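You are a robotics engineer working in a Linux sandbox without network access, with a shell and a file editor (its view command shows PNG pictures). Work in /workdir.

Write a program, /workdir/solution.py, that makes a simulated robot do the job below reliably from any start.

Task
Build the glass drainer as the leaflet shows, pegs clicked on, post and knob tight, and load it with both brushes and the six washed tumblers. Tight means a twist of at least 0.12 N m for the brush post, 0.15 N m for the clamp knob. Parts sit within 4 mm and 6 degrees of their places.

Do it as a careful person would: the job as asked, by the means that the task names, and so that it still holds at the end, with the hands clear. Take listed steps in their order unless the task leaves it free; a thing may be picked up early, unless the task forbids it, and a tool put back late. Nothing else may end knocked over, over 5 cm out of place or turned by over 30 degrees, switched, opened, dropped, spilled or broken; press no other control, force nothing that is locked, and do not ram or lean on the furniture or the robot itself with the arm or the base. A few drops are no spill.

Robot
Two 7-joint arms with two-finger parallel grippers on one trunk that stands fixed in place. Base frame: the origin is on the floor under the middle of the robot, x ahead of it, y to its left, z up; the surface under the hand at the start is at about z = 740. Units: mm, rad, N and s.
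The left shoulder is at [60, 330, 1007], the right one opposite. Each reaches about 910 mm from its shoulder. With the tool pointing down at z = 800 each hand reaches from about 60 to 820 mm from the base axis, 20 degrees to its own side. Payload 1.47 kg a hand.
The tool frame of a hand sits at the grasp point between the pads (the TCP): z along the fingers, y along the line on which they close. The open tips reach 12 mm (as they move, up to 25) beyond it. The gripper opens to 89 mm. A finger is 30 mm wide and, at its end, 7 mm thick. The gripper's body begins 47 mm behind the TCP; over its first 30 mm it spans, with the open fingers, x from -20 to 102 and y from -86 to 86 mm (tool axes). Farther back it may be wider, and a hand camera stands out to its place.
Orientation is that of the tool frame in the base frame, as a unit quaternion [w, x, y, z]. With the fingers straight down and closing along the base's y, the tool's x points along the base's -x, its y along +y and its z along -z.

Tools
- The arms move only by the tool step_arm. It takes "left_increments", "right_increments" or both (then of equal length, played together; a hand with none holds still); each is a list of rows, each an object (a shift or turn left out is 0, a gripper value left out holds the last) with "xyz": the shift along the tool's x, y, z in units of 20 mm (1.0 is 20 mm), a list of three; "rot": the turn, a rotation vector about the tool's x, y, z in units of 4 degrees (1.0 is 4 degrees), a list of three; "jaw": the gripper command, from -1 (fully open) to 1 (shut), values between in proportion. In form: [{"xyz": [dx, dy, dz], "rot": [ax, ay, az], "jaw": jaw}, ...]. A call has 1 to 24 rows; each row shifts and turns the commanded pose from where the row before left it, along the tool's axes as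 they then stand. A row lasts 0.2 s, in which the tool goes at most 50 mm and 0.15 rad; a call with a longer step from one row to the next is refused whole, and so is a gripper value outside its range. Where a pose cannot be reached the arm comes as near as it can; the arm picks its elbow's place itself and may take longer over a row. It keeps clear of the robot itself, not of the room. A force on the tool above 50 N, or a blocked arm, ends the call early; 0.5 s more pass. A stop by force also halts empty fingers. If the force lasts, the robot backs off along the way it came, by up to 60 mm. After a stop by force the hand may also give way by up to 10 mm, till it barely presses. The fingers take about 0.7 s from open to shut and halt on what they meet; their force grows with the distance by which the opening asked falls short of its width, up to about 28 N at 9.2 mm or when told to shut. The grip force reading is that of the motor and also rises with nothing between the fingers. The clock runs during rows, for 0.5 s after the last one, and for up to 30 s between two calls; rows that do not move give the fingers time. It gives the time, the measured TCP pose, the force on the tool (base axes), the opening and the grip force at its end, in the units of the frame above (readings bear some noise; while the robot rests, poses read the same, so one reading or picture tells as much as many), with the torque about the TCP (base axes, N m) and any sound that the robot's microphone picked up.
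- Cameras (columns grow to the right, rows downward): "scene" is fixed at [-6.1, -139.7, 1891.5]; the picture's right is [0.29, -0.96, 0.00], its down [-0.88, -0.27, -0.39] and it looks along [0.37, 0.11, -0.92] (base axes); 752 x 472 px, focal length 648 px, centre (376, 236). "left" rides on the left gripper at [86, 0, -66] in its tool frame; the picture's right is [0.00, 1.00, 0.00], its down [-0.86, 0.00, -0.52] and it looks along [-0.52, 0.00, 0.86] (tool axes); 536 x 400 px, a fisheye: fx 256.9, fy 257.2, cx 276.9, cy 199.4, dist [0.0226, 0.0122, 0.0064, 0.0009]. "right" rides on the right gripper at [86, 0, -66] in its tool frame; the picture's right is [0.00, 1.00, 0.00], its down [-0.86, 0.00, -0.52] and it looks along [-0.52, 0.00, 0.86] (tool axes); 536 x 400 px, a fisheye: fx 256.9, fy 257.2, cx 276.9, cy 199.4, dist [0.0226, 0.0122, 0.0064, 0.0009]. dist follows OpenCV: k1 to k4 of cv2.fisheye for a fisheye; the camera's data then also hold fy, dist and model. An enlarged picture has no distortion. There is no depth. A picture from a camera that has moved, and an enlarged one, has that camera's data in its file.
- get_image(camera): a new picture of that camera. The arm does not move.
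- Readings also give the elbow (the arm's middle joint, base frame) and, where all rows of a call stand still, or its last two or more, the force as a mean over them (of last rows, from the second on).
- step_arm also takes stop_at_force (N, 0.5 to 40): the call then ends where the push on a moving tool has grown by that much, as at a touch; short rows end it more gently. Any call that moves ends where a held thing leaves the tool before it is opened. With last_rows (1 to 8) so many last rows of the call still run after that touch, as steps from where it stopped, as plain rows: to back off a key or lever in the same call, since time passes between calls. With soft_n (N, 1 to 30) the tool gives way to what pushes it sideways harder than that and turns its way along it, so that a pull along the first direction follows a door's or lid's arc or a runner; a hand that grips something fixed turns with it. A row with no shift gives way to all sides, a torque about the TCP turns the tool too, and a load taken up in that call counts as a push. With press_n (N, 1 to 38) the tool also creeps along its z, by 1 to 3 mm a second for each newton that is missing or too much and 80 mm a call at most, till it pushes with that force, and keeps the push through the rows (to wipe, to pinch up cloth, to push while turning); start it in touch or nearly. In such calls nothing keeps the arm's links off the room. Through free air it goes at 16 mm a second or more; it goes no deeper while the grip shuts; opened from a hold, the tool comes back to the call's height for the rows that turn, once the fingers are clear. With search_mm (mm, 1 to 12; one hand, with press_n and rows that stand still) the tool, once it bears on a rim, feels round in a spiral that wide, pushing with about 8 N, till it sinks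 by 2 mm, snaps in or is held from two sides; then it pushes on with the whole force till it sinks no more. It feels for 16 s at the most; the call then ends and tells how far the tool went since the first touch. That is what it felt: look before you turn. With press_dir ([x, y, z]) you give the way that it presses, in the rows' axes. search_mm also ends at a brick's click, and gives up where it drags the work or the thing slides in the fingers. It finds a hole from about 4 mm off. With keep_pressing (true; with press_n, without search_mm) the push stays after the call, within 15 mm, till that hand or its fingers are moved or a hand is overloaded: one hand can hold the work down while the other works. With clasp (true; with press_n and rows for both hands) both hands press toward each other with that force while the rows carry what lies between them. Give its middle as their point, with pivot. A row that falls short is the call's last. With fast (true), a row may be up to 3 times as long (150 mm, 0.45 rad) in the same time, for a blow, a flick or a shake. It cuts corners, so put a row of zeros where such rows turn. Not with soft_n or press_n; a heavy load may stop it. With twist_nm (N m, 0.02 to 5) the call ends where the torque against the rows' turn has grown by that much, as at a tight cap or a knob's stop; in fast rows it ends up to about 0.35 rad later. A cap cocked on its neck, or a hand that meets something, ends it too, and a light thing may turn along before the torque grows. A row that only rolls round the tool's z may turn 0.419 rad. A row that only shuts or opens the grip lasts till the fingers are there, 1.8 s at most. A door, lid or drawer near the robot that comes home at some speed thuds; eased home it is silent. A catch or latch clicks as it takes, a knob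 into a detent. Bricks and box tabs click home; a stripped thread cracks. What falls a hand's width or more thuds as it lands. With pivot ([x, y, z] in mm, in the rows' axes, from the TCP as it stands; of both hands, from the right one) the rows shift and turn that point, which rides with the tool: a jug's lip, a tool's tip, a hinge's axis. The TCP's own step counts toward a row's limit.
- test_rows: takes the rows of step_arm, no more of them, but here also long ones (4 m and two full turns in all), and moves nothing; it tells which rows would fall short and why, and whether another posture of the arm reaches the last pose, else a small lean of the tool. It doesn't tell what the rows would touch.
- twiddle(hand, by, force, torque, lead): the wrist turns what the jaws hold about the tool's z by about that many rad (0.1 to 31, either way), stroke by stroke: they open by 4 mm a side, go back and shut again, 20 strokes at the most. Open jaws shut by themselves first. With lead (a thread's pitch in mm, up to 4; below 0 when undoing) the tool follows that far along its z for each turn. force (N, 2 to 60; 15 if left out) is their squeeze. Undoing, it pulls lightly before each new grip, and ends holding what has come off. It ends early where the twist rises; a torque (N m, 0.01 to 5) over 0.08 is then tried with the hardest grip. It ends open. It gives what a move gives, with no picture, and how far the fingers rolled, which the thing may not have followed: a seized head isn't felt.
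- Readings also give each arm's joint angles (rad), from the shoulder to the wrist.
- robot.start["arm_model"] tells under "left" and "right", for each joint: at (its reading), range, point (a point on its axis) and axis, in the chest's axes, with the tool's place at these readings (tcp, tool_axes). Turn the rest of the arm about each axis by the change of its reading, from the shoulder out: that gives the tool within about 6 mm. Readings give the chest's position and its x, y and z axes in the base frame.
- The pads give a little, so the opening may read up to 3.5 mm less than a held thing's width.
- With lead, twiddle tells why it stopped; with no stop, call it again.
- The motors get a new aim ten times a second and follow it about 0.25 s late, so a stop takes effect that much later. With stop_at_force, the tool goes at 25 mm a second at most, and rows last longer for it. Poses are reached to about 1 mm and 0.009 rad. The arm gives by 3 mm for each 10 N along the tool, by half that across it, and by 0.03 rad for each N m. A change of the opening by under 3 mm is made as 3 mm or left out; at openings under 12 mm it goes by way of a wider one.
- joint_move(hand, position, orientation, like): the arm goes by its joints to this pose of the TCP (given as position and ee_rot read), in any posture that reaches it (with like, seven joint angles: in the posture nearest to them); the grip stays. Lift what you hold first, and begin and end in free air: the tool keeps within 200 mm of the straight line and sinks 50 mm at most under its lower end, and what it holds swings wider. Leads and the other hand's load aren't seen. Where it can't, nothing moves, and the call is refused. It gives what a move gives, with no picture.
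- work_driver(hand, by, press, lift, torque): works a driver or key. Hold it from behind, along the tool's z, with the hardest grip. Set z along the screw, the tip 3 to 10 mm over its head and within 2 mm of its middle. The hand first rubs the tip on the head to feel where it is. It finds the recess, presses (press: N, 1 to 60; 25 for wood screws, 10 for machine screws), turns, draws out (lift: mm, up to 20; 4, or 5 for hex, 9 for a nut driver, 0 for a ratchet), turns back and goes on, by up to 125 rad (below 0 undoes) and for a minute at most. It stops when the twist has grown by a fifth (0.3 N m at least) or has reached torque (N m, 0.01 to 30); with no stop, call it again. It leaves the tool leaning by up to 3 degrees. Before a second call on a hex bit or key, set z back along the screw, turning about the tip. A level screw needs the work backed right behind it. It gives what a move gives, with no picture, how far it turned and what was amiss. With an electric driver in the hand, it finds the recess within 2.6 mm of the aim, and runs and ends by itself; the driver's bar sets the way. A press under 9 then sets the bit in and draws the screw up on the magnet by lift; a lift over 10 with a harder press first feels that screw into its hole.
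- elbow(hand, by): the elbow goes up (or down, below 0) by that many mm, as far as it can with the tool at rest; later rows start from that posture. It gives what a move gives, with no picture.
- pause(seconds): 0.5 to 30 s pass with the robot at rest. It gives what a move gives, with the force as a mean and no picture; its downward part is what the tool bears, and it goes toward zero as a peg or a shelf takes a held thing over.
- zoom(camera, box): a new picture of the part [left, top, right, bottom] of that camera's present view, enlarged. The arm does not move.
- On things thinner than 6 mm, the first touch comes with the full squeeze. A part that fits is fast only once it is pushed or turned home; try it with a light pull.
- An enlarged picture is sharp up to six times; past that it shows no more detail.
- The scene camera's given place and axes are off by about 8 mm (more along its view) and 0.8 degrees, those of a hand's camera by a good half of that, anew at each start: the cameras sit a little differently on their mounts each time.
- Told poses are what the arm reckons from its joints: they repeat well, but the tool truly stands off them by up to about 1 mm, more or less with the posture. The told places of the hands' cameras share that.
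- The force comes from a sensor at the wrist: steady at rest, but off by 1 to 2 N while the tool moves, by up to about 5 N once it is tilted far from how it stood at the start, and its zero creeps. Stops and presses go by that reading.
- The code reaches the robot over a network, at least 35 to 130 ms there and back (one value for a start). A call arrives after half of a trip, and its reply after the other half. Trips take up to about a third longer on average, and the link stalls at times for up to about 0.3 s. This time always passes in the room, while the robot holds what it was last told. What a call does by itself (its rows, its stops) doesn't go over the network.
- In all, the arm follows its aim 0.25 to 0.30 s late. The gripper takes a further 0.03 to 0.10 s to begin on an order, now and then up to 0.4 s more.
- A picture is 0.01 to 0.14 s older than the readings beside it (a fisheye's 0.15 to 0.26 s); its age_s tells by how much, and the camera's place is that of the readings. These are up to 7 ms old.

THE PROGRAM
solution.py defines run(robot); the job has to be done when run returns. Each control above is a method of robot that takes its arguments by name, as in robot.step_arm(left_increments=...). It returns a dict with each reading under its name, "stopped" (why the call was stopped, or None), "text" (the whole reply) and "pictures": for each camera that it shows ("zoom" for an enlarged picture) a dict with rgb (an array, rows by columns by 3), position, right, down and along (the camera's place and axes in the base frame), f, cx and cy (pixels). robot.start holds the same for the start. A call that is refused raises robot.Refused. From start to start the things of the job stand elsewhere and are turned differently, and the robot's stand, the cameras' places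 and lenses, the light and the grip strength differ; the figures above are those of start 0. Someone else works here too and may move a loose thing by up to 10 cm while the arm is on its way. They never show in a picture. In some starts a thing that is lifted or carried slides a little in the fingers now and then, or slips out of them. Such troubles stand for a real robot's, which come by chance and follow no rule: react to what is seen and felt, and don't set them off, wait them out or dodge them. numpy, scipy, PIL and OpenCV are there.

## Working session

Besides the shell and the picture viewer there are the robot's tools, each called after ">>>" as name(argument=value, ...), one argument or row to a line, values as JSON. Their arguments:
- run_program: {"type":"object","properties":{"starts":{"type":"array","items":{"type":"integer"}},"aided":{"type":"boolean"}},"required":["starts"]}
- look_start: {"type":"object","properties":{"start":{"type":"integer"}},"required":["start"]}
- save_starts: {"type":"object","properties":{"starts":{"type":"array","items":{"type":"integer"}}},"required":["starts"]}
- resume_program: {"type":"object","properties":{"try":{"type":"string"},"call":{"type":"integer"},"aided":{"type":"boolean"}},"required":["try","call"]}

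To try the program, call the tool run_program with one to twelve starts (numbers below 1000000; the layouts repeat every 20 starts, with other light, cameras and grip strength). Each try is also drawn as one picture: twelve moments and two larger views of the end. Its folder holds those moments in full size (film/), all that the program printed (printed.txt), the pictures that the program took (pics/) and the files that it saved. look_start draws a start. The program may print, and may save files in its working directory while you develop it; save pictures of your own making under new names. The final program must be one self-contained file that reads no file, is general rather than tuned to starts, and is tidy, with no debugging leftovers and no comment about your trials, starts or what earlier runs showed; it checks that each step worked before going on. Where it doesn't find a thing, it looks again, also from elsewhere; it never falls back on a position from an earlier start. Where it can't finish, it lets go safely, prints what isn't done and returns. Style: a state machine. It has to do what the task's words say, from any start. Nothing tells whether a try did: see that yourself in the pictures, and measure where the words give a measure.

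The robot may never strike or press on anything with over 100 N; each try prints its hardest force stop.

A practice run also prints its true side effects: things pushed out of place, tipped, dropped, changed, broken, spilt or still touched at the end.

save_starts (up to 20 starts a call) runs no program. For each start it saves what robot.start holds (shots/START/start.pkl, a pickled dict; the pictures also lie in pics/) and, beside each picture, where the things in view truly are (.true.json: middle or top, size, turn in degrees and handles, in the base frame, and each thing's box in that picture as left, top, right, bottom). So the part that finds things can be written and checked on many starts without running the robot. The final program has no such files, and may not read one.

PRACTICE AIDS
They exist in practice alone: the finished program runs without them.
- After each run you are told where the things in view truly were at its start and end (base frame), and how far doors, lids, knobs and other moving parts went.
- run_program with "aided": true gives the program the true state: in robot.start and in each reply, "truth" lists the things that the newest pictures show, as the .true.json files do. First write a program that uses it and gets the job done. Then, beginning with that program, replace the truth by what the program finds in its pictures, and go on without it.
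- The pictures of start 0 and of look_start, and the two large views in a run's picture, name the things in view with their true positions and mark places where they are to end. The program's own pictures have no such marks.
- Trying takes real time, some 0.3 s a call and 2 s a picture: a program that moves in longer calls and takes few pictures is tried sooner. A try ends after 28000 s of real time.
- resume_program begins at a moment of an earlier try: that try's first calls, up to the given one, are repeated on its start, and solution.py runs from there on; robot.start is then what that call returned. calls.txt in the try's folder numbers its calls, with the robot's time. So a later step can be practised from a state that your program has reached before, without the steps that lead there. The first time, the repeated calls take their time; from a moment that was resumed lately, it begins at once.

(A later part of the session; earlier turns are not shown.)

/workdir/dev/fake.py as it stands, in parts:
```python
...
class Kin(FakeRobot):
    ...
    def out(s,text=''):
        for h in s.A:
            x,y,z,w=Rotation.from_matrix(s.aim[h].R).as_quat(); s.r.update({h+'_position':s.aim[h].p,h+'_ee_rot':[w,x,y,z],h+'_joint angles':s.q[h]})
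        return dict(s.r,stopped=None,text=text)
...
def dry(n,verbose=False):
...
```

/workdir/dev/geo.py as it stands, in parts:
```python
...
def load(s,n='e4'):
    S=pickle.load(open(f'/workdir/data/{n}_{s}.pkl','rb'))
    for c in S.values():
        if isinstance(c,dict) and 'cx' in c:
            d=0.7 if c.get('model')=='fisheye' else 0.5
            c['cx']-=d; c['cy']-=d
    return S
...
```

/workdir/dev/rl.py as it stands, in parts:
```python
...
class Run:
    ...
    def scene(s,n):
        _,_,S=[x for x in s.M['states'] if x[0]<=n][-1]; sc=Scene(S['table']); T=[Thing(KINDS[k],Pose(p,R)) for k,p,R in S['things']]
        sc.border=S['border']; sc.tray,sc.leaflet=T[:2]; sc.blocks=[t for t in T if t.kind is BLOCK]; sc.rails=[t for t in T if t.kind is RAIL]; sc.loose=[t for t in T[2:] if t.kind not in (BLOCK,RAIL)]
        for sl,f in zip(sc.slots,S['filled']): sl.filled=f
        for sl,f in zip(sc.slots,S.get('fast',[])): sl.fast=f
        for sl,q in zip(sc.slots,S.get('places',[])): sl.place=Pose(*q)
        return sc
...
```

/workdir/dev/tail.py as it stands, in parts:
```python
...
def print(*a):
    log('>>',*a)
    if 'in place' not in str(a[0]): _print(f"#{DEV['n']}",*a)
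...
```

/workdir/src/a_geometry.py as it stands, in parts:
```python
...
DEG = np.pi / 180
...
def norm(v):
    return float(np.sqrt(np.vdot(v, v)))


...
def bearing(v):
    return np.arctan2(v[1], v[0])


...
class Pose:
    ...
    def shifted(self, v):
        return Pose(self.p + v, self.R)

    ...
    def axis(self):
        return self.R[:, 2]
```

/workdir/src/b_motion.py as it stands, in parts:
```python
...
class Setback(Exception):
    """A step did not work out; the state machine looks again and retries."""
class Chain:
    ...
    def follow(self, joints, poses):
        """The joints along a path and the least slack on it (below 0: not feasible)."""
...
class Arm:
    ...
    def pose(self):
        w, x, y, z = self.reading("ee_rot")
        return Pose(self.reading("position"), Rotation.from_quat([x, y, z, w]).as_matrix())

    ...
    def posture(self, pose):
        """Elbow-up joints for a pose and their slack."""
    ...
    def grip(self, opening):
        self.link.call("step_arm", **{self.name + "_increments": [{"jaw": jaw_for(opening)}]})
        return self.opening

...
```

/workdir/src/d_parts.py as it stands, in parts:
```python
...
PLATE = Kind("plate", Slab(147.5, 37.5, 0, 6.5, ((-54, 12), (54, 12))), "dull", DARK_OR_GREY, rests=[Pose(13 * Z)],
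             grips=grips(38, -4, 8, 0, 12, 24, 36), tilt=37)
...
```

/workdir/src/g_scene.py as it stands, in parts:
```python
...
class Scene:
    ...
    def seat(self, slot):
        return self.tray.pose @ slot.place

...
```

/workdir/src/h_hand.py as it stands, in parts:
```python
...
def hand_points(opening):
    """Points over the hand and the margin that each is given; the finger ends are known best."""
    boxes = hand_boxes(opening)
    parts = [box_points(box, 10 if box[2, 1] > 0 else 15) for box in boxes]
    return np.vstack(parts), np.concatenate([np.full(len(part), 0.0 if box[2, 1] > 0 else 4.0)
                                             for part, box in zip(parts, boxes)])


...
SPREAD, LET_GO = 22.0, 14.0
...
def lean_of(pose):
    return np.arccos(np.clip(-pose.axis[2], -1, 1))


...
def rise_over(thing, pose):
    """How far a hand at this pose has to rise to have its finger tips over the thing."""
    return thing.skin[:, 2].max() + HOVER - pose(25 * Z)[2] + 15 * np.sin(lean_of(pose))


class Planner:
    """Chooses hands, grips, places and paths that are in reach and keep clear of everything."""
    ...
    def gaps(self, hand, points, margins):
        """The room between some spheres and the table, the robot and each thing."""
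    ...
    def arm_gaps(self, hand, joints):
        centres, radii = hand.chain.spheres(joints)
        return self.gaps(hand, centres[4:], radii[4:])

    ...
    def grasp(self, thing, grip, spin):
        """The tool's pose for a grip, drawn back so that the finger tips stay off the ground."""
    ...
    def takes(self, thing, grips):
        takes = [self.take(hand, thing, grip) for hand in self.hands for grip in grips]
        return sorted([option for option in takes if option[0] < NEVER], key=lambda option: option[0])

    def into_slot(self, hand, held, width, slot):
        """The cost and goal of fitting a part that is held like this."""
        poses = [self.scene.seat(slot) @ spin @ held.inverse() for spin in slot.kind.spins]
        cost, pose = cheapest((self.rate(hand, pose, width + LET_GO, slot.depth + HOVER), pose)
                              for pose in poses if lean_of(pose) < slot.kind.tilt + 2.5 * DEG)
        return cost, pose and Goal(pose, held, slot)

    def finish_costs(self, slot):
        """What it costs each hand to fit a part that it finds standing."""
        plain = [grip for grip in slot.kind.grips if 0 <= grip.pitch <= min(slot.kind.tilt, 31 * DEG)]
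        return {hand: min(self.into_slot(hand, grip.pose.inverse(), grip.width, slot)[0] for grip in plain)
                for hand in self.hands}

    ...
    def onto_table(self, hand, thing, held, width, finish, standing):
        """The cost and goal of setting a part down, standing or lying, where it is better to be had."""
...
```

```bash
cd /workdir; cat src/d_parts.py src/g_scene.py
```

```text
# --------------------------------------------------------------------------- shapes and parts

FLOOR = 10.8
STUDS = np.array([[-125.1 + 82.05 * i, side * 43.0, FLOOR] for side in (1, -1) for i in range(3)])
RINGS = np.array([[124.7, side * 54.3, FLOOR] for side in (1, -1)])
THREAD = np.array([124.7, 0, FLOOR])


class Solid:
    """A solid of revolution about z, given by (radius, height) from the bottom up."""

    MARGIN = 130

    def __init__(self, *profile):
        self.profile = np.array(profile, float)
        self.radii, self.heights = self.profile.T + [[0], [1e-6]] * np.arange(len(profile))
        self.length = self.heights[-1]

    def radius(self, height):
        return np.interp(height, self.heights, self.radii, left=0, right=0)

    @cached_property
    def distances(self):
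        """Signed distances over radius and height, every half millimetre."""
        radius, height = np.meshgrid(np.arange(0, self.radii.max() + self.MARGIN, 0.5),
                                     np.arange(-self.MARGIN, self.length + self.MARGIN, 0.5), indexing="ij")
        inside = radius < self.radius(height)
        return (ndimage.distance_transform_edt(~inside) - ndimage.distance_transform_edt(inside)) / 2

    def distance(self, points):
        cells = np.hypot(points[..., 0], points[..., 1]), points[..., 2] + self.MARGIN
        return self.distances[tuple(np.clip(2 * cell + 0.5, 0, size - 1).astype(int)
                                    for cell, size in zip(cells, self.distances.shape))]

    @cached_property
    def skin(self):
        heights = np.unique(np.r_[self.heights, np.arange(self.heights[0], self.length, 12.0)])
        return np.vstack([circle(height * Z, self.radius(height), 12)[0] for height in heights])

    def outline(self, eye):
        """The rims and flanks that graze the sight lines from the eye."""
        parts = []
        for radius, height in self.profile:
            points, tangents = circle(height * Z, radius, int(np.clip(2 * radius, 12, 40)))
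            parts.append((points, tangents * np.sign(eye[2] - height)))
        out, away = unit(flat(eye)), max(norm(flat(eye)), 1e-6)
        for (r0, h0), (r1, h1) in zip(self.profile, self.profile[1:]):
            cosine = (r0 + (r1 - r0) * (eye[2] - h0) / (h1 - h0)) / away if h1 - h0 > 3 else 1
            for sense in (1, -1) if abs(cosine) < 1 else ():
                spoke = cosine * out + sense * np.sqrt(1 - cosine ** 2) * cross(Z, out)
                ends = [r0 * spoke + h0 * Z, r1 * spoke + h1 * Z][::sense]
                parts.append(segments((*ends, 1 + int((h1 - h0) / 4))))
        points, tangents = joined(*parts)
        probes = points[:, None] + unit(points - eye)[:, None] * np.sinh(np.linspace(-5, 5, 90))[:, None] * 1.5
        buried = np.hypot(probes[..., 0], probes[..., 1]) < self.radius(probes[..., 2]) - 0.05
        return points[~buried.any(1)], tangents[~buried.any(1)]

    def lying(self, first, second):
        """How it rests on a level top when these two points of its profile bear."""
        (r0, h0), (r1, h1) = self.profile[[first, second]]
        dip = np.arctan2(r0 - r1, h1 - h0)
        return Pose((r0 * np.cos(dip) + h0 * np.sin(dip)) * Z, turn((np.pi / 2 + dip) * Y))


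class Slab:
    """A box with its length along x; holes are given by x and radius."""

    def __init__(self, length, width, bottom, top, holes=()):
        self.middle = (bottom + top) / 2 * Z
        self.half = np.array([length, width, top - bottom]) / 2
        self.length, self.holes = top, holes

    def distance(self, points):
        return box_distance(points, self.middle, self.half)

    @cached_property
    def skin(self):
        return box_points(np.c_[self.middle - self.half, self.middle + self.half], 12)

    def outline(self, eye):
        """Seen from above: of each side the top edge, or the bottom edge where that side faces the eye."""
        points, tangents = rectangle(*2 * self.half[:2], self.length, 6)
        facing = ((eye - points) * cross(tangents, Z)).sum(1) > 0
        points[facing] -= 2 * self.half[2] * Z
        parts = [(points, tangents)]
        for x, radius in self.holes:
            centre = x * X + self.length * Z
            points, tangents = circle(centre, -radius, 24)
            near = (points - centre) @ unit(flat(eye - centre)) > 0.3 * radius
            parts.append((points[near], tangents[near]))
        return joined(*parts)


def box_distance(points, middle, half):
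    beyond = np.abs(points - middle) - half
    return np.linalg.norm(np.maximum(beyond, 0), axis=-1) + np.minimum(beyond.max(-1), 0)


class TrayShape(Slab):
    """Its x points to the brush end."""

    def covers(self, points):
        return np.all(np.abs(points[..., :2]) < self.half[:2], axis=-1)

    def distance(self, points):
        outer = super().distance(points)
        hollow = box_distance(points, (FLOOR + 50) * Z, [self.half[0] - 8, self.half[1] - 8, 50])
        studs = box_distance(points[..., None, :], np.vstack([STUDS, THREAD]), [4, 4, 13]).min(-1)
        return np.minimum(np.maximum(outer, -hollow), studs)

    def outline(self, eye):
        points, tangents = rectangle(*2 * self.half[:2], self.length, 9)
        far = ((eye - points) * cross(tangents, Z)).sum(1) < 0
        return points[far], tangents[far]


class Tent:
    """The leaflet: its bottom edge runs along x, and it leans back toward y."""

    FRONT, RIDGE, BACK = np.array([[0, -97.5, 0], [0, 47.5, 260], [0, 97.5, 0]])
    HALF = 210 * X
    length = RIDGE[2]
    skin = np.linspace(np.linspace([FRONT, BACK] - HALF, [FRONT, BACK] + HALF, 12),
                       np.linspace([RIDGE] - HALF, [RIDGE] + HALF, 12), 8).reshape(-1, 3)

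    def distance(self, points):
        front = (points - self.RIDGE) @ unit(cross(X, self.RIDGE - self.FRONT))
        back = (points - self.RIDGE) @ unit(cross(self.RIDGE - self.BACK, X))
        return np.max([front, back, np.abs(points[..., 0]) - self.HALF[0], points[..., 2] - self.length], axis=0)

    def outline(self, eye):
        left, right, rise = self.FRONT - self.HALF, self.FRONT + self.HALF, (self.RIDGE - self.FRONT) / 2
        return segments((left + rise, left, 10), (left, right, 30), (right, right + rise, 10))


class Grip:
    """The fingers across a part's axis, pitched from straight down that axis, with the tips bite mm past it."""

    def __init__(self, width, height, bite, pitch):
        R = downward(0, pitch)
        self.width, self.bite, self.pitch = width, bite, pitch
        self.pose = Pose(height * Z + (bite - tip_reach(width)) * R[:, 2], R)


def both_ways(degrees):
    return sorted({sign * angle * DEG for angle in degrees for sign in (1, -1)}, key=abs)


def grips(width, low, bite, *degrees):
    """Grips that leave the part free below the height low."""
    return [Grip(width, low + bite * max(np.cos(pitch), 0) + 15 * abs(np.sin(pitch)), bite, pitch)
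            for pitch in both_ways(degrees)]


class Kind:
    """A kind of thing.

    It is found by its colour (on the painted part of its shape) and by edges of its tint, in one of its rests.
    It is fitted with the tool pitched by tilt at most, and stands up by itself when let go at up to lean.
    """

    def __init__(self, name, shape, colour, tint, painted=None, rests=(), grips=(), tilt=0, lean=0):
        self.name, self.shape, self.colour, self.tint, self.painted = name, shape, colour, tint, painted or shape
        self.rests, self.grips, self.tilt, self.lean = [Pose(), *rests], grips, tilt * DEG, lean * DEG
        self.spins = [Pose(R=turn(angle * DEG * Z)) for angle in range(0, 360, 15 if isinstance(shape, Solid) else 180)]


HANDLE = ((4.4, 66), (10.7, 75), (10.7, 84), (15.4, 84), (15.4, 86.7), (8.7, 86.7), (8.7, 120), (7, 121.2))
PEG_SHAPE = Solid((20.9, 0), (20.9, 3), (6.8, 14), (6.8, 54), (4.8, 57))
POST_SHAPE = Solid((13.8, 0), (13.8, 3), (10, 11), (10, 104.7), (3.9, 104.7), (3.9, 123.8))
BRUSH_SHAPE = Solid((10.4, 0), (10.4, 44.7), (2, 44.7), (2, 66), *HANDLE)
TUMBLER_SHAPE = Solid((29.4, 0), (23.6, 80.5), (22, 82))

TRAY = Kind("tray", TrayShape(339.6, 183.7, 0, 18), "white", BRIGHT)
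LEAFLET = Kind("leaflet", Tent(), "any", BRIGHT, painted=Slab(420, 195, -2, 2))
BLOCK = Kind("block", Slab(175.5, 52, 0, 40), "wood", None)
RAIL = Kind("rail", Slab(12, 50, -13, 0), "wood", None)
PEG = Kind("peg", PEG_SHAPE, "black", DARK_OR_GREY, rests=[PEG_SHAPE.lying(1, 3)], tilt=26, lean=23,
           grips=grips(13.8, 17, 7, 0, 12, 25, 70, 78, 85, 95, 105)
           + [Grip(41.8, 1.5, 10, pitch) for pitch in both_ways((120, 135, 150, 165))])
CUP = Kind("cup", Solid((20.9, 0), (20.9, 21)), "orange", WARM, grips=grips(41.7, 10, 12, 0, 15, 30, 45), tilt=46)
POST = Kind("post", POST_SHAPE, "any", None, rests=[POST_SHAPE.lying(1, 3)],
            grips=grips(19.6, 75, 15, 0, 15, 30, 60, 75), tilt=8)
PLATE = Kind("plate", Slab(147.5, 37.5, 0, 6.5, ((-54, 12), (54, 12))), "dull", DARK_OR_GREY, rests=[Pose(13 * Z)],
             grips=grips(38, -4, 8, 0, 12, 24, 36), tilt=37)
KNOB = Kind("knob", Solid((15, 0), (15.5, 1), (15.5, 16.2), (12.9, 18.6)), "black", DARK_OR_GREY,
            grips=grips(32, 4, 12, 0, 15, 30, 45), tilt=8)
BRUSH = Kind("brush", BRUSH_SHAPE, "red", None, painted=Solid(*HANDLE), rests=[BRUSH_SHAPE.lying(0, 6)],
             grips=grips(17.4, 92, 15, 0, 15, 30, 45, 60, 75), tilt=76)
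GREEN, CLEAR = (Kind(colour + " tumbler", TUMBLER_SHAPE, colour, None, rests=[TUMBLER_SHAPE.lying(0, 1)],
                     grips=grips(50.5, 55, 15, 0, 15, 30, 45, 60), tilt=61) for colour in ("green", "clear"))


# --------------------------------------------------------------------------- what stands on the table

TABLE_LOW, TABLE_HIGH = (130, -700), (1060, 700)
POST_SHOULDER = THREAD + 105.5 * Z
HOLES = [Pose([x, 0, PLATE.shape.length - 84]) for x, _ in PLATE.shape.holes]
ON_TRAY = (1.5, 1.5, 0.5, 0.01, 0.01, 0.4)


class Slot:
    """A place in the drainer. The part goes down into it by depth, and has found it once it is within catch.

    A filled slot is fast if its part is clicked on or clamped, and doubted if its part was not seen there.
    """

    def __init__(self, kind, place, depth, catch):
        self.kind, self.place, self.depth, self.catch = kind, place, depth, catch
        self.filled = self.fast = self.doubted = False


def leaflet_steps():
    """The slots in the tray's frame, in the order of the leaflet."""
    plate = Pose(POST_SHOULDER, turn(np.pi / 2 * Z))
    return ([Slot(PEG, Pose(stud), 13, 11) for stud in STUDS]
            + [Slot(CUP, Pose(ring), 4, 2.4) for ring in RINGS]
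            + [Slot(POST, Pose(THREAD), 15, 10), Slot(PLATE, plate, 20, 6),
               Slot(KNOB, Pose(POST_SHOULDER + PLATE.shape.length * Z), 13, 10.2)]
            + [Slot(BRUSH, plate @ hole, 84, 8) for hole in HOLES]
            + [Slot(GREEN if stud[1] > 0 else CLEAR, Pose(stud), 57, 6) for stud in STUDS])


def half_turned(pose):
    return pose @ Pose(R=turn(np.pi * Z))


def ring_support(tray, pictures):
    outline = joined(*[circle(level(ring, 14), radius) for ring in RINGS for radius in (25.7, 22.7)])
    return sum(Sight(picture, lambda x: picture.camera.inverse() @ tray, lambda eye: outline, None,
                     picture.hidden).support(None) for picture in pictures)


def stands_on(thing, other):
    return other.distance(level(thing.middle, other.pose.p[2]) + np.outer(np.arange(-20, 130, 4), Z)).min() < 3


def candidates_in(chart, wanted):
    things = [thing for kind, count in wanted.items() if count for rest in kind.rests
              for thing in chart.candidates(kind, rest, count + 3) if thing.score > 0.25]
    for thing in things:
        thing.pose, thing.support = fit_pose(thing.kind, thing.pose, chart.pictures, 12 if thing.kind is PLATE else 8)
    return things


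def sift(candidates, wanted, known):
    """The best candidates that do not stand in one another; wanted gives the number for each kind."""
    found = []
    for thing in sorted(candidates, key=lambda thing: -thing.score * thing.support):
        if (thing.support > 0.3 and thing.score * thing.support > 0.16 and sum(other.kind is thing.kind for other in found) < wanted[thing.kind]
                and not any(stands_on(thing, other) or stands_on(other, thing) for other in known + found)):
            found.append(thing)
    return found


class Scene:
    """What is known of the table, the drainer and the loose parts."""

    def __init__(self, table):
        self.table, self.border = table, None
        self.tray = self.leaflet = None
        self.blocks, self.rails, self.loose = [], [], []
        self.slots = leaflet_steps()

    def seat(self, slot):
        return self.tray.pose @ slot.place

    @property
    def fitted(self):
        return [Thing(slot.kind, self.seat(slot)) for slot in self.slots if slot.filled]

    @property
    def wanted(self):
        return Counter(slot.kind for slot in self.slots if not slot.filled)

    def slots_for(self, *kinds):
        return [slot for slot in self.slots if slot.kind in kinds]

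    @property
    def things(self):
        return [thing for thing in (self.tray, self.leaflet) if thing] + self.blocks + self.rails + self.loose + self.fitted

    def inset(self, points):
        """How far within the table's border the points lie."""
        inward = unit(cross(Z, np.roll(self.border, -1, axis=0) - self.border))
        return (points @ inward.T - (self.border * inward).sum(1)).min(-1)

    def ground(self, point):
        return self.table + FLOOR * (self.tray.kind.shape.covers(self.tray.pose.inverse()(point)))

    def settled(self, kind, pose):
        """The thing as it comes to rest on the table when it is let go in this pose."""
        side = bearing(pose.R[:, 0] if kind is PLATE else pose.axis)
        return Thing(kind, Pose(level(pose.p, self.table), turn(side * Z)) @ kind.rests[0 if pose.axis[2] > 0.8 else -1])

    def spot_tray(self, pictures):
        found = Chart(pictures, self.table, TABLE_LOW, TABLE_HIGH, 8).candidates(TRAY, Pose(), 1)
        if not found:
            raise Setback("the tray is not in sight")
        return found[0].pose

    def adopt_tray(self, pose, pictures):
        """Takes the tray's pose, with its x toward the end that has the rings."""
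        self.tray = Thing(TRAY, max(pose, half_turned(pose), key=lambda end: ring_support(end, pictures)))
        self.table = pose.p[2]

    def track_tray(self, pictures, errors=(3, 15)):
        """Brings the tray's pose up to date; tells whether it was seen near its last place."""
        fast = [slot for slot in self.slots_for(PEG, PLATE) if slot.fast]
        rims = [picture.without(self.fitted + self.loose) for picture in pictures]
        others = [Thing(slot.kind, self.seat(slot)) for slot in self.slots if slot.filled and slot not in fast]
        views = [picture.without(others) for picture in pictures]
        riders = [(slot.kind, slot.place, view) for slot in fast for view in views]
        for error in errors:
            pose, support = fit_pose(TRAY, self.tray.pose.at_height(self.table), rims, error, ON_TRAY, riders=riders)
            if support > 0.6:
                self.tray.pose = pose
                return True
        return False

    def refind_tray(self, pictures):
        if not self.track_tray(pictures):
            pose = self.spot_tray(pictures)
            self.tray.pose = max(pose, half_turned(pose), key=lambda end: end.R[:, 0] @ self.tray.pose.R[:, 0])
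            if not self.track_tray(pictures, (20,)):
                raise Setback("the tray's outline is not to be made out")

    def find_leaflet(self, pictures):
        chart = Chart(pictures, self.table, TABLE_LOW, TABLE_HIGH, 8)
        self.border = chart.table_border()
        chart.allowed = (self.inset(chart.cells) > 0) & (self.tray.distance(chart.cells) > 10) & (chart.votes("table", 0) < 0.1)
        found = chart.candidates(LEAFLET, Pose(), 3)
        for thing in found:
            facing = thing.pose if thing.pose.R[:, 1] @ thing.pose.p > 0 else half_turned(thing.pose)
            thing.pose, thing.support = fit_pose(LEAFLET, facing, pictures, 20)
        if not any(thing.support > 0.4 for thing in found):
            raise Setback("the leaflet is not in sight")
        self.leaflet = max(found, key=lambda thing: thing.support)

    def open_ground(self, points):
        """Whether the points lie on the table and not under or behind the leaflet."""
        local = self.leaflet.pose.inverse()(points)
        return (self.inset(points) > 0) & ((np.abs(local[..., 0]) > Tent.HALF[0]) | (local[..., 1] < Tent.FRONT[1]))

    def search(self, pictures, wanted, known, low=TABLE_LOW, high=TABLE_HIGH, step=4):
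        """Finds loose things on the table and, if some are still missing, on the tray's floor."""
        pictures, found = [picture.without([self.leaflet]) for picture in pictures], []
        for rise in (0, FLOOR):
            chart = Chart(pictures, self.table + rise, low, high, step)
            chart.allowed = self.open_ground(chart.cells) & (self.ground(chart.cells) == self.table + rise)
            missing = {kind: count - sum(thing.kind is kind for thing in found) for kind, count in wanted.items()}
            candidates = candidates_in(chart, missing)
            blocks = sift([thing for thing in candidates if thing.kind is BLOCK], missing, known)
            posts = self.posts_in(blocks, pictures) if missing.get(POST) else []
            missing[POST] = missing.get(POST, 0) - len(posts)
            found += blocks + posts + sift([thing for thing in candidates if thing.kind is not BLOCK], missing,
                                           known + found + blocks)
        return found

    @staticmethod
    def posts_in(blocks, pictures):
        fits = [fit_pose(POST, block.pose @ Pose([x, 0, 5.6]), pictures, 3) for block in blocks for x in (-60, 0, 60)]
        return [Thing(POST, pose, 1.0, support) for pose, support in sorted(fits, key=lambda fit: -fit[1])[:1]
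                if support > 0.42]

    def take_stock(self, pictures):
        """Finds afresh all that is not yet in the drainer."""
        if not self.leaflet:
            self.find_leaflet(pictures)
        doubted = [slot for slot in self.slots if slot.doubted]
        for slot in doubted:
            slot.filled = False
        found = self.search(pictures, {BLOCK: 1, **self.wanted}, self.fitted)
        self.blocks = [thing for thing in found if thing.kind is BLOCK] or self.blocks
        self.loose = [thing for thing in found if thing.kind is not BLOCK]
        for slot in doubted:
            seated = [thing for thing in self.loose if thing.kind is slot.kind and norm(thing.pose.p - self.seat(slot).p) < 4]
            self.loose = [thing for thing in self.loose if thing not in seated]
            slot.filled = bool(seated) or sum(thing.kind is slot.kind for thing in self.loose) < self.wanted[slot.kind]
            slot.doubted = slot.filled and not seated
        for thing in self.loose:
            self.note_rails(thing)

    def note_rails(self, thing):
        if thing.kind is PLATE and thing.pose.p[2] > self.ground(thing.pose.p) + 6:
            self.rails = [Thing(RAIL, thing.pose @ Pose(x * X)) for x in (-27.5, 27.5)]

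    def note_plate(self, pose):
        """The plate is clamped in this pose; the brushes go where its holes really are."""
        plate, *brushes = self.slots_for(PLATE, BRUSH)
        plate.place, plate.fast = self.tray.pose.inverse() @ pose, True
        for slot, hole in zip(brushes, HOLES):
            slot.place = plate.place @ hole
```

```bash
cd /workdir/dev; cat > dbg.py <<'EOF'
import fake,sys,pickle
from fake import *
import lib
_path=Planner.path
def path(self,hand,goal,opening):
    try: return _path(self,hand,goal,opening)
    except Setback:
        print('FAIL',hand.name,'from',hand.aim.p,'side',round(bearing(hand.aim.R[:,0])/DEG),'lean',round(lean_of(hand.aim)/DEG),'q',hand.joints.round(2),'to',goal.p,'side',round(bearing(goal.R[:,0])/DEG),'lean',round(lean_of(goal)/DEG),'qgoal',hand.posture(goal)[0].round(2),round(hand.posture(goal)[1],2),'load',hand.load and hand.load.kind.name)
        points, margins = hand_points(round(opening))
        if hand.load: points, margins = np.vstack([points, hand.load.skin]), np.r_[margins, np.zeros(len(hand.load.skin))]
        for rise in (40,90,140,195,285):
            stops=[pose.shifted(max(0, self.scene.table + rise - pose(points)[:, 2].min()) * Z) for pose in (hand.aim,goal)]
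            joints=hand.joints; out=[]
            for leg,(a,b) in enumerate(zip([hand.aim]+stops,stops+[goal])):
                route,track,slack=hand.route(a,joints,b); joints=track[-1]
                G=np.array([self.gaps(hand,p(points),margins) for p in route]).min(0); A=np.array([self.arm_gaps(hand,q) for q in track]).min(0)
                names=[t.kind.name for t in self.things]+['robot','table']
                k=np.argmin([hand.chain.slack(q) for q in track])
                out.append(f'leg{leg} slack{slack:.2f} hand {names[G.argmin()]} {G.min():.0f} arm {names[A.argmin()]} {A.min():.0f}'+(f' q{track[k].round(1)}' if slack<0.05 else ''))
            print('  ',rise,' | '.join(out))
        raise
Planner.path=path
np.set_printoptions(precision=1,suppress=True,linewidth=250)
for n in sys.argv[1:]: dry(int(n))
EOF
cat lib.py | head -40; export OMP_NUM_THREADS=1; (python dbg.py 0 6 10 > ../tmp/o1.txt 2>&1 & python dbg.py 12 14 17 > ../tmp/o2.txt 2>&1; wait); cat ../tmp/o[12].txt | cut -c1-330; python - <<'EOF'
import pickle
s=pickle.load(open('/workdir/shots/0/start.pkl','rb')); print(s['arm_model']['right']['range']); print(s['arm_model']['left']['range'])
EOF
```

```text
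import glob,pickle,sys,os
for f in sorted(glob.glob('/workdir/src/*.py')): exec(compile(open(f).read(),f,'exec'))
np.set_printoptions(precision=2, suppress=True, linewidth=170)
class FakeRobot:
    class Refused(Exception): pass
    def __init__(s,n): s.start=pickle.load(open(f'/workdir/shots/{n%20}/start.pkl','rb'))
from geo import tile,save,bright
def pics(s,n='e4'):
    S=pickle.load(open(f'/workdir/data/{n}_{s}.pkl','rb')); link=Link(FakeRobot(s)); out={}
    eyes={h:Eye(link.robot.start['pictures'][h],Arm(link,h).pose) for h in('left','right')}
    for k,c in S.items():
        if isinstance(c,dict) and 'hand' in c:
            h=c['hand']; out[k]=Picture(c,eyes[h],c['read'][h+'_position'],c['read'][h+'_width']); out[k].raw=c['rgb']; out[k].hand=h; out[k].read=c['read']
    for h in eyes: eyes[h].learn_table(next(p for p in out.values() if p.hand==h))
    return out,eyes
def show(sights,x,k=1,g=0.7,im=None):
    if not isinstance(sights,list): sights=[sights]
    p=sights[0].picture
    if im is None: im=bright(cv2.resize(getattr(p,'raw',p.rgb),None,fx=k,fy=k,interpolation=cv2.INTER_CUBIC).clip(0,255),g)
    for s in sights:
        _,px,n=s.trace(x,0)
        for u,v in zip((px+0.5)*k-0.5,n):
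            cv2.line(im,tuple((u*8).astype(int)),tuple(((u+v*3)*8).astype(int)),(255,255,0),1,cv2.LINE_AA,3)
    return im
def cpics(s,n='e4'):
    P,E=pics(s,n); r=pickle.load(open('/workdir/dev/cal4.pkl','rb'))
    for h in E: E[h].mount=Pose(*r[s,h][2:])
    return P,E,Pose(*r[s,'left'][:2])
def tri(obs):
    A=np.zeros((3,3)); b=np.zeros(3); L=[]
    for p,uv in obs:
        d=p.rays(np.array(uv,float)); M=np.eye(3)-np.outer(d,d); A+=M; b+=M@p.camera.p; L.append((M,p.camera.p))
    x=np.linalg.solve(A,b); return x,[round(norm(M@(x-c)),1) for M,c in L]
FAIL right from [ 475.3 -144.9  962.9] side 27 lean 10 q [-0.1 -0.2  0.5  2.3  0.1  0.9 -0.1] to [258.6 303.6 809.5] side 77 lean 0 qgoal [ 1.3  0.8  0.   1.3 -0.   1.  -0.1] 0.81 load None
   40 leg0 slack0.88 hand tray 22 arm tray 22 | leg1 slack0.78 hand robot 9 arm tray 22 | leg2 slack0.78 hand robot 9 arm tray 22
   90 leg0 slack0.88 hand tray 22 arm tray 22 | leg1 slack0.76 hand robot 9 arm tray 22 | leg2 slack0.76 hand robot 9 arm tray 22
   140 leg0 slack0.88 hand tray 22 arm tray 22 | leg1 slack0.69 hand robot 9 arm tray 22 | leg2 slack0.71 hand robot 9 arm tray 22
   195 leg0 slack0.88 hand tray 22 arm tray 22 | leg1 slack0.56 hand robot -3 arm tray 22 | leg2 slack0.60 hand robot 9 arm tray 22
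   285 leg0 slack0.91 hand tray 22 arm tray 22 | leg1 slack-0.12 hand robot -34 arm tray 22 q[ 1.2  1.   0.7  0.3 -0.6  1.9  0. ] | leg2 slack-0.91 hand robot -33 arm tray 22 q[ 1.5  1.7  0.7 -0.5 -0.7  1.8 -0.2]
0 t20 rows1223 pegR78^ pegR pegL78^ pegL pegR78^ pegR pegR78^ pegR pegR78^ pegR pegL105_ pegL78^ pegL cupR cupR posR plaR !!there is no way for the right hand!! (106, 'pegL105_ take')
FAIL left from [499.9 -87.  962.7] side -49 lean 10 q [ 0.2  0.4  0.7  1.7 -0.3  1.   0.1] to [ 245.3 -395.1  833. ] side -85 lean 15 qgoal [ 1.3  1.   0.   1.1  0.   0.9 -0.2] 0.6 load None
   40 leg0 slack1.22 hand tray 22 arm tray 22 | leg1 slack0.57 hand robot 4 arm tray 22 | leg2 slack0.57 hand robot 4 arm tray 22
   90 leg0 slack1.22 hand tray 22 arm tray 22 | leg1 slack0.56 hand robot 1 arm tray 22 | leg2 slack0.57 hand robot 4 arm tray 22
   140 leg0 slack1.22 hand tray 22 arm tray 22 | leg1 slack0.49 hand robot -9 arm tray 22 | leg2 slack0.51 hand robot -6 arm tray 22
   195 leg0 slack1.22 hand tray 22 arm tray 22 | leg1 slack0.34 hand robot -48 arm tray 22 | leg2 slack0.39 hand robot -33 arm tray 22
   285 leg0 slack1.04 hand tray 22 arm tray 22 | leg1 slack-1.00 hand robot -77 arm robot 4 q[ 1.3  1.1  0.3  0.2 -0.3  1.6 -0.1] | leg2 slack-1.00 hand robot -67 arm robot 7 q[ 1.3  1.7  0.2 -0.2 -0.2  1.5 -0.2]
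6 t15 rows818 pegR78^ pegR pegR78^ pegR pegR78^ pegR pegR78^ pegR pegL-120_ pegL-120_ pegL78^ pegL pegL120_ !!there is no way for the left hand!! (92, 'pegL120_ take')
FAIL right from [ 615.7 -420.   782. ] side -15 lean 0 q [ 0.1  1.3 -0.9  0.8 -2.2 -1.3  2.9] to [520.9  74.6 830.8] side 56 lean 0 qgoal [ 0.7  0.6  0.   1.6  0.   0.9 -0.2] 1.12 load peg
   40 leg0 slack0.15 hand table 8 arm tray 22 | leg1 slack-1.00 hand brush -10 arm tray 22 q[ 1.   1.4 -1.5  0.6 -1.8 -1.6  2.5] | leg2 slack-1.00 hand tray 22 arm tray 22 q[ 1.   1.4 -1.5  0.6 -1.7 -1.7  2.5]
   90 leg0 slack0.08 hand table 17 arm tray 22 | leg1 slack-1.00 hand brush -6 arm tray 22 q[ 1.   1.4 -1.6  0.6 -1.7 -1.7  2.5] | leg2 slack-1.00 hand tray 22 arm tray 22 q[ 1.   1.4 -1.6  0.6 -1.6 -1.7  2.5]
   140 leg0 slack-1.00 hand table 18 arm tray 22 q[ 0.1  1.3 -1.7  0.7 -1.6 -1.8  2.8] | leg1 slack-1.00 hand brush 19 arm tray 22 q[ 0.1  1.3 -1.6 -0.1 -1.5 -1.8  3.1] | leg2 slack-1.00 hand tray 22 arm tray 22 q[ 0.8  1.4 -1.7  0.3 -1.5 -1.8  2.7]
   195 leg0 slack-1.00 hand table 15 arm tray 22 q[ 0.   1.3 -1.7  0.5 -1.5 -1.9  2.9] | leg1 slack-1.00 hand tray 22 arm tray 22 q[ 0.2  1.2 -1.7  0.1 -1.5 -1.9  3. ] | leg2 slack-1.00 hand tray 22 arm tray 22 q[ 0.9  1.3 -1.7  0.4 -1.5 -1.9  2.6]
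   285 leg0 slack-1.00 hand table 16 arm tray 22 q[ 0.1  1.1 -1.9  0.5 -1.6 -2.1  2.9] | leg1 slack-1.00 hand tray 22 arm tray 22 q[ 0.4  1.1 -1.9  0.5 -1.6 -2.1  2.7] | leg2 slack-1.00 hand tray 22 arm tray 22 q[ 1.   1.2 -1.9  0.5 -1.6 -2.   2.5]
10 t11 rows718 pegR78^ pegL pegR85^ pegR pegR85^ pegR pegR78^ pegR pegR78^ pegR !!there is no way for the right hand!! (98, 'pegR78^ take')
FAIL right from [295.2 312.  772.9] side 121 lean 0 q [ 0.8  1.1  0.7  1.1 -0.7  1.2 -0.6] to [444.1  68.3 921.2] side 2 lean 0 qgoal [0.8 0.3 0.  1.8 0.  1.1 0.8] 1.32 load plate
   40 leg0 slack0.62 hand rail 6 arm tray 22 | leg1 slack0.66 hand green tumbler 8 arm tray 22 | leg2 slack1.32 hand tray 22 arm tray 22
   90 leg0 slack0.57 hand rail 13 arm tray 22 | leg1 slack0.62 hand post 16 arm tray 22 | leg2 slack1.32 hand tray 22 arm tray 22
   140 leg0 slack0.48 hand robot -5 arm tray 22 | leg1 slack0.52 hand robot 1 arm tray 22 | leg2 slack1.32 hand tray 22 arm tray 22
   195 leg0 slack0.27 hand robot -8 arm tray 22 | leg1 slack0.34 hand robot -1 arm tray 22 | leg2 slack1.26 hand tray 22 arm tray 22
   285 leg0 slack-1.00 hand robot -16 arm tray 22 q[ 1.   1.   0.7  0.6 -0.6  1.6 -0.7] | leg1 slack-1.13 hand robot -20 arm tray 22 q[ 0.9  1.4  0.2 -0.7 -0.3  2.4  0.7] | leg2 slack-1.42 hand tray 22 arm tray 22 q[ 0.9  1.8  0.2 -1.  -0.3  2.3  0.7]
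12 t21 rows1197 pegR78^ pegR pegR85^ pegR pegR85^ pegR pegR85^ pegR pegR120_ pegR78^ pegR pegR-120_ pegR78^ pegR cupR cupR posR plaR !!there is no way for the right hand!! (115, 'pegR85^ take')
FAIL right from [299.6 370.3 775.6] side 74 lean 12 q [ 0.9  1.1  0.6  1.  -0.6  0.9  0.2] to [395.3 -71.3 923.9] side -7 lean 12 qgoal [ 0.7 -0.2  0.   2.4 -0.2  0.8  1. ] 0.74 load plate
   40 leg0 slack0.57 hand rail 6 arm tray 22 | leg1 slack0.68 hand green tumbler -6 arm tray 22 | leg2 slack0.73 hand tray 22 arm tray 22
   90 leg0 slack0.54 hand robot 12 arm tray 22 | leg1 slack0.65 hand tray 22 arm tray 22 | leg2 slack0.73 hand tray 22 arm tray 22
   140 leg0 slack0.45 hand robot -19 arm tray 22 | leg1 slack0.58 hand robot -13 arm tray 22 | leg2 slack0.73 hand tray 22 arm tray 22
   195 leg0 slack0.25 hand robot -65 arm tray 22 | leg1 slack0.43 hand robot -55 arm tray 22 | leg2 slack0.73 hand tray 22 arm tray 22
   285 leg0 slack-1.00 hand robot -93 arm tray 22 q[ 1.2  1.1  0.3  0.3 -0.3  1.6 -0. ] | leg1 slack-1.00 hand robot -80 arm tray 22 q[ 1.2  0.8  0.   0.6 -0.   1.5 -0. ] | leg2 slack0.74 hand tray 22 arm tray 22
14 t23 rows1337 pegR78^ pegR pegR85^ pegR pegR85^ pegR pegR85^ pegR pegR-120_ pegR78^ pegR pegR120_ pegR85^ pegR cupL cupL posR plaR12 !!there is no way for the right hand!! (102, 'pegR85^ take')
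FAIL left from [ 254.1 -349.3  771.5] side 142 lean 14 q [ 0.9  1.   0.5  1.2 -0.2  0.8 -2.5] to [625.2 245.  797.2] side 0 lean 0 qgoal [0.1 0.6 0.  1.8 0.  0.8 0.1] 1.34 load peg
   40 leg0 slack0.59 hand table 8 arm tray 22 | leg1 slack0.63 hand peg -4 arm tray 22 | leg2 slack1.34 hand tray 22 arm tray 22
   90 leg0 slack0.59 hand robot 15 arm tray 22 | leg1 slack0.64 hand clear tumbler 19 arm tray 22 | leg2 slack1.31 hand tray 22 arm tray 22
   140 leg0 slack0.59 hand robot 1 arm tray 22 | leg1 slack0.64 hand robot 7 arm tray 22 | leg2 slack1.26 hand tray 22 arm tray 22
   195 leg0 slack0.53 hand robot -7 arm tray 22 | leg1 slack0.58 hand robot -1 arm tray 22 | leg2 slack1.17 hand tray 22 arm tray 22
   285 leg0 slack-1.00 hand robot -15 arm tray 22 q[ 1.2  1.1  0.4  0.1 -0.2  1.8 -2.5] | leg1 slack-1.23 hand robot -7 arm tray 22 q[ 0.8  1.4  0.5 -0.8 -0.6  2.4 -1. ] | leg2 slack-1.43 hand tray 22 arm tray 22 q[ 0.5  2.   0.7 -1.  -0.7  2.  -0.1]
17 t21 rows916 pegR78^ pegR pegR78^ pegR pegR-120_ pegR85^ pegR pegR120_ pegR78^ pegR pegR-120_ pegR78^ pegR pegL105_ !!there is no way for the left hand!! (121, 'pegL105_ take')
[[-3.05433, 3.05433], [-2.02458, 2.05949], [-3.05433, 3.05433], [-0.05236, 3.15905], [-3.05433, 3.05433], [-1.65806, 3.10669], [-3.05433, 3.05433]]
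[[-3.05433, 3.05433], [-2.02458, 2.05949], [-3.05433, 3.05433], [-0.05236, 3.15905], [-3.05433, 3.05433], [-1.65806, 3.10669], [-3.05433, 3.05433]]
```

```bash
cd /workdir/dev; cat > dbg2.py <<'EOF'
import fake,sys,pickle
from fake import *
_plan=Planner.plan; cnt=[0]
def plan(self,slot):
    try:
        r=_plan(self,slot); cnt[0]=cnt[0]+1 if (not r[1].slot and r[1].part.axis[2]<0.8) else 0
        if cnt[0]>=2: raise Setback('loop')
        return r
    except Setback:
        print('finish',{h.name:c for h,c in self.finish_costs(slot).items()},'seat',self.scene.seat(slot).p)
        for t in self.scene.loose:
            if t.kind is slot.kind:
                print(t.kind.name,t.pose.p,'axis',t.pose.axis,'x',t.pose.R[:,0])
                for c,k in self.takes(t,t.kind.grips)[:6]:
                    print('  ',k.hand.name,round(k.grip.pitch/DEG),round(c),'lean',round(lean_of(k.pose)/DEG),k.hand.posture(k.pose)[0],'slot',self.into_slot(k.hand,k.held,k.grip.width,slot)[0],'stand',self.onto_table(k.hand,t,k.held,k.grip.width,self.finish_costs(slot),True)[0])
                names=[x.kind.name for x in self.things]+['robot','table']
                for h in self.hands:
                  for g in t.kind.grips:
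                    for sp in t.kind.spins:
                        p=self.grasp(t,g,sp)
                        if p and norm(p(-200*Z)-h.shoulder)<820 and (t.kind is PLATE or abs(p.R[2,1])<0.1):
                            pts,m=hand_points(round(g.width+SPREAD)); G=self.gaps(h,p(pts),m); q,s=h.posture(p); s2=h.chain.follow(q,[p.shifted(rise_over(t,p)*Z)])[1]
                            print('     ',h.name,round(g.pitch/DEG),'lean',round(lean_of(p)/DEG),'reach',round(norm(p(-200*Z)-h.shoulder)),names[G.argmin()],round(G.min()),'slack',round(s,2),round(s2,2),'j5',round(q[5],2))
        raise
Planner.plan=plan
np.set_printoptions(precision=1,suppress=True,linewidth=250)
for n in sys.argv[1:]: cnt[0]=0; dry(int(n))
EOF
export OMP_NUM_THREADS=1; (python dbg2.py 1 > ../tmp/o1.txt 2>&1 & python dbg2.py 15 16 > ../tmp/o2.txt 2>&1; wait); cat ../tmp/o[12].txt | cut -c1-230
```

```text
finish {'left': np.float64(21.031592797288233), 'right': np.float64(12.87161333712646)} seat [465.  -98.1 750.7]
peg [573.9 463.7 760.9] axis [-0.9 -0.3 -0.3] x [ 0.3  0.1 -1. ]
   left -120 26 lean 15 [-0.3  0.6  0.   1.7  0.   1.1  0.1] slot inf stand inf
   left -135 39 lean 30 [-0.3  0.9  0.   1.2  0.   1.5  0.1] slot inf stand inf
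   left -105 40 lean 0 [-0.2  0.4 -0.   2.1 -0.   0.6  0.1] slot inf stand inf
   left -95 49 lean 10 [-0.2  0.3 -0.   2.3 -0.   0.3  0.1] slot inf stand inf
   left -85 56 lean 20 [-0.2  0.3 -0.1  2.5 -0.1  0.   0.2] slot inf stand inf
   left -78 76 lean 27 [ 0.1  0.4 -0.4  2.5 -0.6 -0.2  0.7] slot inf stand inf
      left 78 lean 27 reach 402 clear tumbler -26 slack 0.59 0.42 j5 -0.22
      left -78 lean 27 reach 402 table 3 slack 0.65 0.62 j5 -0.22
      left 85 lean 20 reach 426 clear tumbler -23 slack 0.16 0.13 j5 0.01
      left -85 lean 20 reach 426 table 3 slack 0.7 0.7 j5 0.01
      left 95 lean 10 reach 463 clear tumbler -10 slack 0.06 0.05 j5 0.31
      left -95 lean 10 reach 463 table 3 slack 0.85 0.87 j5 0.31
      left 105 lean 0 reach 500 table 6 slack 0.01 0.01 j5 0.59
      left -105 lean 0 reach 500 table 6 slack 1.03 1.05 j5 0.59
      left 120 lean 15 reach 584 table 10 slack -0.01 -0.01 j5 1.07
      left -120 lean 15 reach 584 table 10 slack 1.23 1.2 j5 1.07
      left 135 lean 30 reach 637 table 7 slack -0.02 -0.01 j5 1.5
      left -135 lean 30 reach 637 table 7 slack 0.8 0.76 j5 1.51
      left 150 lean 45 reach 685 table 5 slack -15.9 -1.0 j5 2.26
      left -150 lean 45 reach 685 table -7 slack -31.12 -1.0 j5 2.36
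      left 165 lean 60 reach 727 table 4 slack -76.79 -1.0 j5 2.16
      left -165 lean 60 reach 727 table -39 slack -76.84 -1.0 j5 2.16
1 t32 rows776 pegR85^ pegR pegR78^ pegR pegR78^ pegR pegR78^ pegR pegR78^ pegR pegL-105_ !!loop!! (64, 'pegR85^ take')
finish {'left': np.float64(24.19463096661253), 'right': np.float64(33.770882902626724)} seat [691.7  49.1 750.8]
peg [ 914.5 -201.4  761. ] axis [ 0.7 -0.7 -0.3] x [-0.2  0.2 -1. ]
      right 135 lean 30 reach 808 leaflet -5 slack -86.64 -1.0 j5 1.22
      right -135 lean 30 reach 808 leaflet -5 slack -86.67 -1.0 j5 1.22
      right 150 lean 45 reach 789 leaflet -11 slack -71.22 -1.0 j5 1.13
      right -150 lean 45 reach 789 leaflet -11 slack -71.26 -1.0 j5 1.13
      right 165 lean 60 reach 780 leaflet -17 slack -64.56 -1.0 j5 1.08
      right -165 lean 60 reach 780 table -39 slack -64.59 -1.0 j5 1.08
15 t22 rows900 pegR85^ pegR pegR78^ pegR pegR120_ pegR78^ pegR pegR-120_ pegR78^ pegR pegR120_ pegR78^ pegR !!no peg is to be had!! (80, 'pegR85^ take')
finish {'left': np.float64(25.48915256319216), 'right': np.float64(3.2039359257744504)} seat [ 499.8 -175.3  856.1]
plate [375.8 267.5 752.8] axis [ 0. -0.  1.] x [-0.1  1.   0. ]
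      left 0 lean 0 reach 324 green tumbler -18 slack 0.38 0.39 j5 0.41
      left 0 lean 0 reach 324 green tumbler -18 slack 0.38 0.39 j5 0.41
      left -12 lean 12 reach 313 green tumbler -18 slack 0.36 0.36 j5 0.41
      left -12 lean 12 reach 340 green tumbler -18 slack 0.46 0.47 j5 0.57
      left 12 lean 12 reach 340 green tumbler -18 slack 0.46 0.48 j5 0.57
      left 12 lean 12 reach 313 green tumbler -18 slack 0.36 0.36 j5 0.41
      left 24 lean 24 reach 362 green tumbler -14 slack 0.53 0.58 j5 0.77
      left 24 lean 24 reach 311 green tumbler -17 slack 0.39 0.37 j5 0.53
      left -24 lean 24 reach 311 green tumbler -17 slack 0.39 0.37 j5 0.53
      left -24 lean 24 reach 362 green tumbler -14 slack 0.57 0.58 j5 0.77
      left 36 lean 36 reach 386 green tumbler -7 slack 0.38 0.44 j5 0.99
      left 36 lean 36 reach 316 green tumbler -12 slack 0.44 0.41 j5 0.75
      left -36 lean 36 reach 316 green tumbler -12 slack 0.44 0.41 j5 0.75
      left -36 lean 36 reach 386 green tumbler -7 slack 0.7 0.7 j5 0.99
      right 0 lean 0 reach 677 green tumbler -18 slack 0.73 0.72 j5 1.01
      right 0 lean 0 reach 677 green tumbler -18 slack 0.51 0.51 j5 1.01
      right -12 lean 12 reach 714 green tumbler -18 slack 0.1 -0.03 j5 1.49
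      right -12 lean 12 reach 640 green tumbler -18 slack 0.64 0.63 j5 0.69
      right 12 lean 12 reach 640 green tumbler -18 slack 1.03 1.03 j5 0.69
      right 12 lean 12 reach 714 green tumbler -18 slack 0.1 -0.07 j5 1.5
      right 24 lean 24 reach 607 green tumbler -14 slack 1.23 1.24 j5 0.41
      right 24 lean 24 reach 752 green tumbler -17 slack -63.62 -1.0 j5 1.53
      right -24 lean 24 reach 752 green tumbler -17 slack -63.6 -1.0 j5 1.53
      right -24 lean 24 reach 607 green tumbler -14 slack 0.87 0.84 j5 0.41
      right 36 lean 36 reach 579 green tumbler -7 slack 1.3 1.34 j5 0.19
      right 36 lean 36 reach 787 green tumbler -12 slack -107.46 -1.0 j5 1.73
      right -36 lean 36 reach 787 green tumbler -12 slack -107.43 -1.0 j5 1.73
      right -36 lean 36 reach 579 green tumbler -7 slack 1.25 1.2 j5 0.19
16 t22 rows1087 pegR85^ pegR pegR85^ pegR pegR78^ pegR pegR78^ pegR pegR78^ pegR pegR-120_ pegR78^ pegR cupR cupR posR !!no plate is to be had!! (91, 'pegR85^ take')
```

View /workdir/start0/pics/000_scene.png

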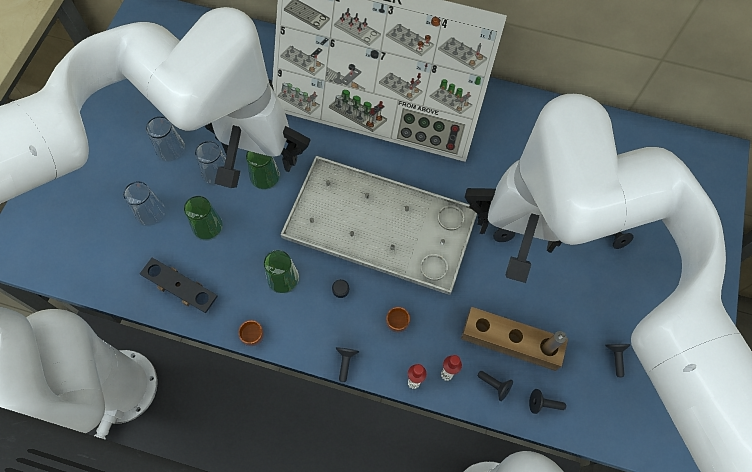

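```bash
cd /workdir/dev; ls ../shots/15/pics; python - <<'EOF'
import json,pickle,numpy as np
d=json.load(open('/workdir/shots/15/pics/000_scene.true.json')) if True else None
for t in (d if isinstance(d,list) else d.get('things',d)):
    print(str(t)[:200])
tb,b,T=pickle.load(open('/workdir/data/g7_15.pkl','rb'))
for k,p,R in T: print(k,p.round(0),R[:,2].round(2))
EOF
cat t8.py; cat t4.py
```

```text
000_left.json
000_left.png
000_right.json
000_right.png
000_scene.json
000_scene.png
from t4 import *
def stock2(s):
    P,E,T=prep7(s); V=list(P.values()); t=time.time()
    sc=Scene(740); sc.adopt_tray(T,[p for p in V if p.bend is None]); sc.take_stock(V); F=sc.loose+sc.blocks
    old=pickle.load(open(f'/workdir/data/f7_{s}.pkl','rb'))
    diff=[f'{th.kind.name}@{th.pose.p}' for th in F if not any(n==th.kind.name and norm(p-th.pose.p)<4 for n,p,R in old)]
    print(s,f't{time.time()-t:.0f}',' '.join(f'{k.name[:3]}{sum(t.kind is k for t in F)}:{min([t.score for t in F if t.kind is k],default=0):.2f}/{min([t.support for t in F if t.kind is k],default=0):.2f}' for k in (BLOCK,PEG,CUP,POST,PLATE,KNOB,BRUSH,GREEN,CLEAR)),diff,flush=True)
    pickle.dump((sc.table,sc.border,[(t.kind.name,t.pose.p,t.pose.R) for t in sc.things]),open(f'/workdir/data/g7_{s}.pkl','wb'))
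    return P,sc
if __name__=='__main__':
    for s in map(int,sys.argv[1:]): stock2(s)
from t2 import *
def prep7(s):
    f=f'/workdir/data/c7_{s}.pkl'; P,E=pics(s,'e7')
    for h in E: E[h].learn_table(P['s1_'+h])
    if not os.path.exists(f):
        T=Chart([p for k,p in P.items() if k[0]=='s'],740,(200,-400),(900,400),8).candidates(TRAY,Pose(),1)[0]; o={}
        P,E2=pics(s,'e7')
        for h in E:
            t,sup=calibrate([P['z0_'+h],P['z1_'+h]],T.pose); o[h]=(t.p,t.R,E2[h].mount.p,E2[h].mount.R); print(s,h,t.p,round(sup,2))
        pickle.dump(o,open(f,'wb')); return prep7(s)
    o=pickle.load(open(f,'rb'))
    for h in E: E[h].mount=Pose(*o[h][2:])
    return P,E,Pose((o['left'][0]+o['right'][0])/2,o['left'][1])
def stock(s,verbose=True):
    P,E,T=prep7(s); V=list(P.values()); t=time.time(); Zs=[p for p in V if p.bend is None]
    a,b=ring_support(T,Zs),ring_support(half_turned(T),Zs)
    if b>a: T=half_turned(T)
    tray=Thing(TRAY,T); z=T.p[2]
    C=Chart(V,z,TABLE_LOW,TABLE_HIGH,8); top=C.table_top()
    C.allowed=(tray.distance(C.cells)>10)&top&(C.votes('table',0)<0.1); c=C.candidates(LEAFLET,Pose(),3)
    for th in c:
        if th.pose.R[:,1]@th.pose.p<0: th.pose=half_turned(th.pose)
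        th.pose,th.support=fit_pose(LEAFLET,th.pose,V,20)
    leaf=max(c,key=lambda t:t.support)
    for p in V: p.hide(leaf.pose(LEAFLET.shape.skin))
    C=Chart(V,z,TABLE_LOW,TABLE_HIGH,4); top=cv2.resize(top.astype(np.uint8),C.cells.shape[1::-1],interpolation=0)>0
    C.allowed=top&(leaf.distance(C.cells)>0)
    F=sift(C,{k:k.count for k in (BLOCK,)+PARTS},[])
    blk=[t for t in F if t.kind is BLOCK][0]
    ends=[fit_pose(POST,blk.pose@Pose([x,0,5.6]),V,3) for x in (-60,60)]
    po=max(ends,key=lambda e:e[1]); post=Thing(POST,po[0]); post.support=po[1]; F.append(post)
    print(s,f't{time.time()-t:.0f} ring {a:.1f}/{b:.1f} leaf',' '.join(f'{t.score:.2f}/{t.support:.2f}' for t in c),'post',' '.join(f'{e[1]:.2f}' for e in ends),'|',' '.join(f'{k.name[:5]}{sum(t.kind is k for t in F)}:{min([t.score for t in F if t.kind is k],default=0):.2f}/{min([t.support for t in F if t.kind is k],default=0):.2f}' for k in (BLOCK,)+PARTS),flush=True)
    pickle.dump([(t.kind.name,t.pose.p,t.pose.R) for t in [tray,leaf]+F],open(f'/workdir/data/f7_{s}.pkl','wb'))
    return P,[tray,leaf]+F
if __name__=='__main__':
    for s in map(int,sys.argv[1:]):
        P,F=stock(s)
        save(f'../tmp/s{s}.png',tile([over(P[k],F) for k in ('s2_left','s2_right','s0_left','s0_right')],2))Traceback (most recent call last):
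  File "<stdin>", line 2, in <module>
FileNotFoundError: [Errno 2] No such file or directory: '/workdir/shots/15/pics/000_scene.true.json'
```

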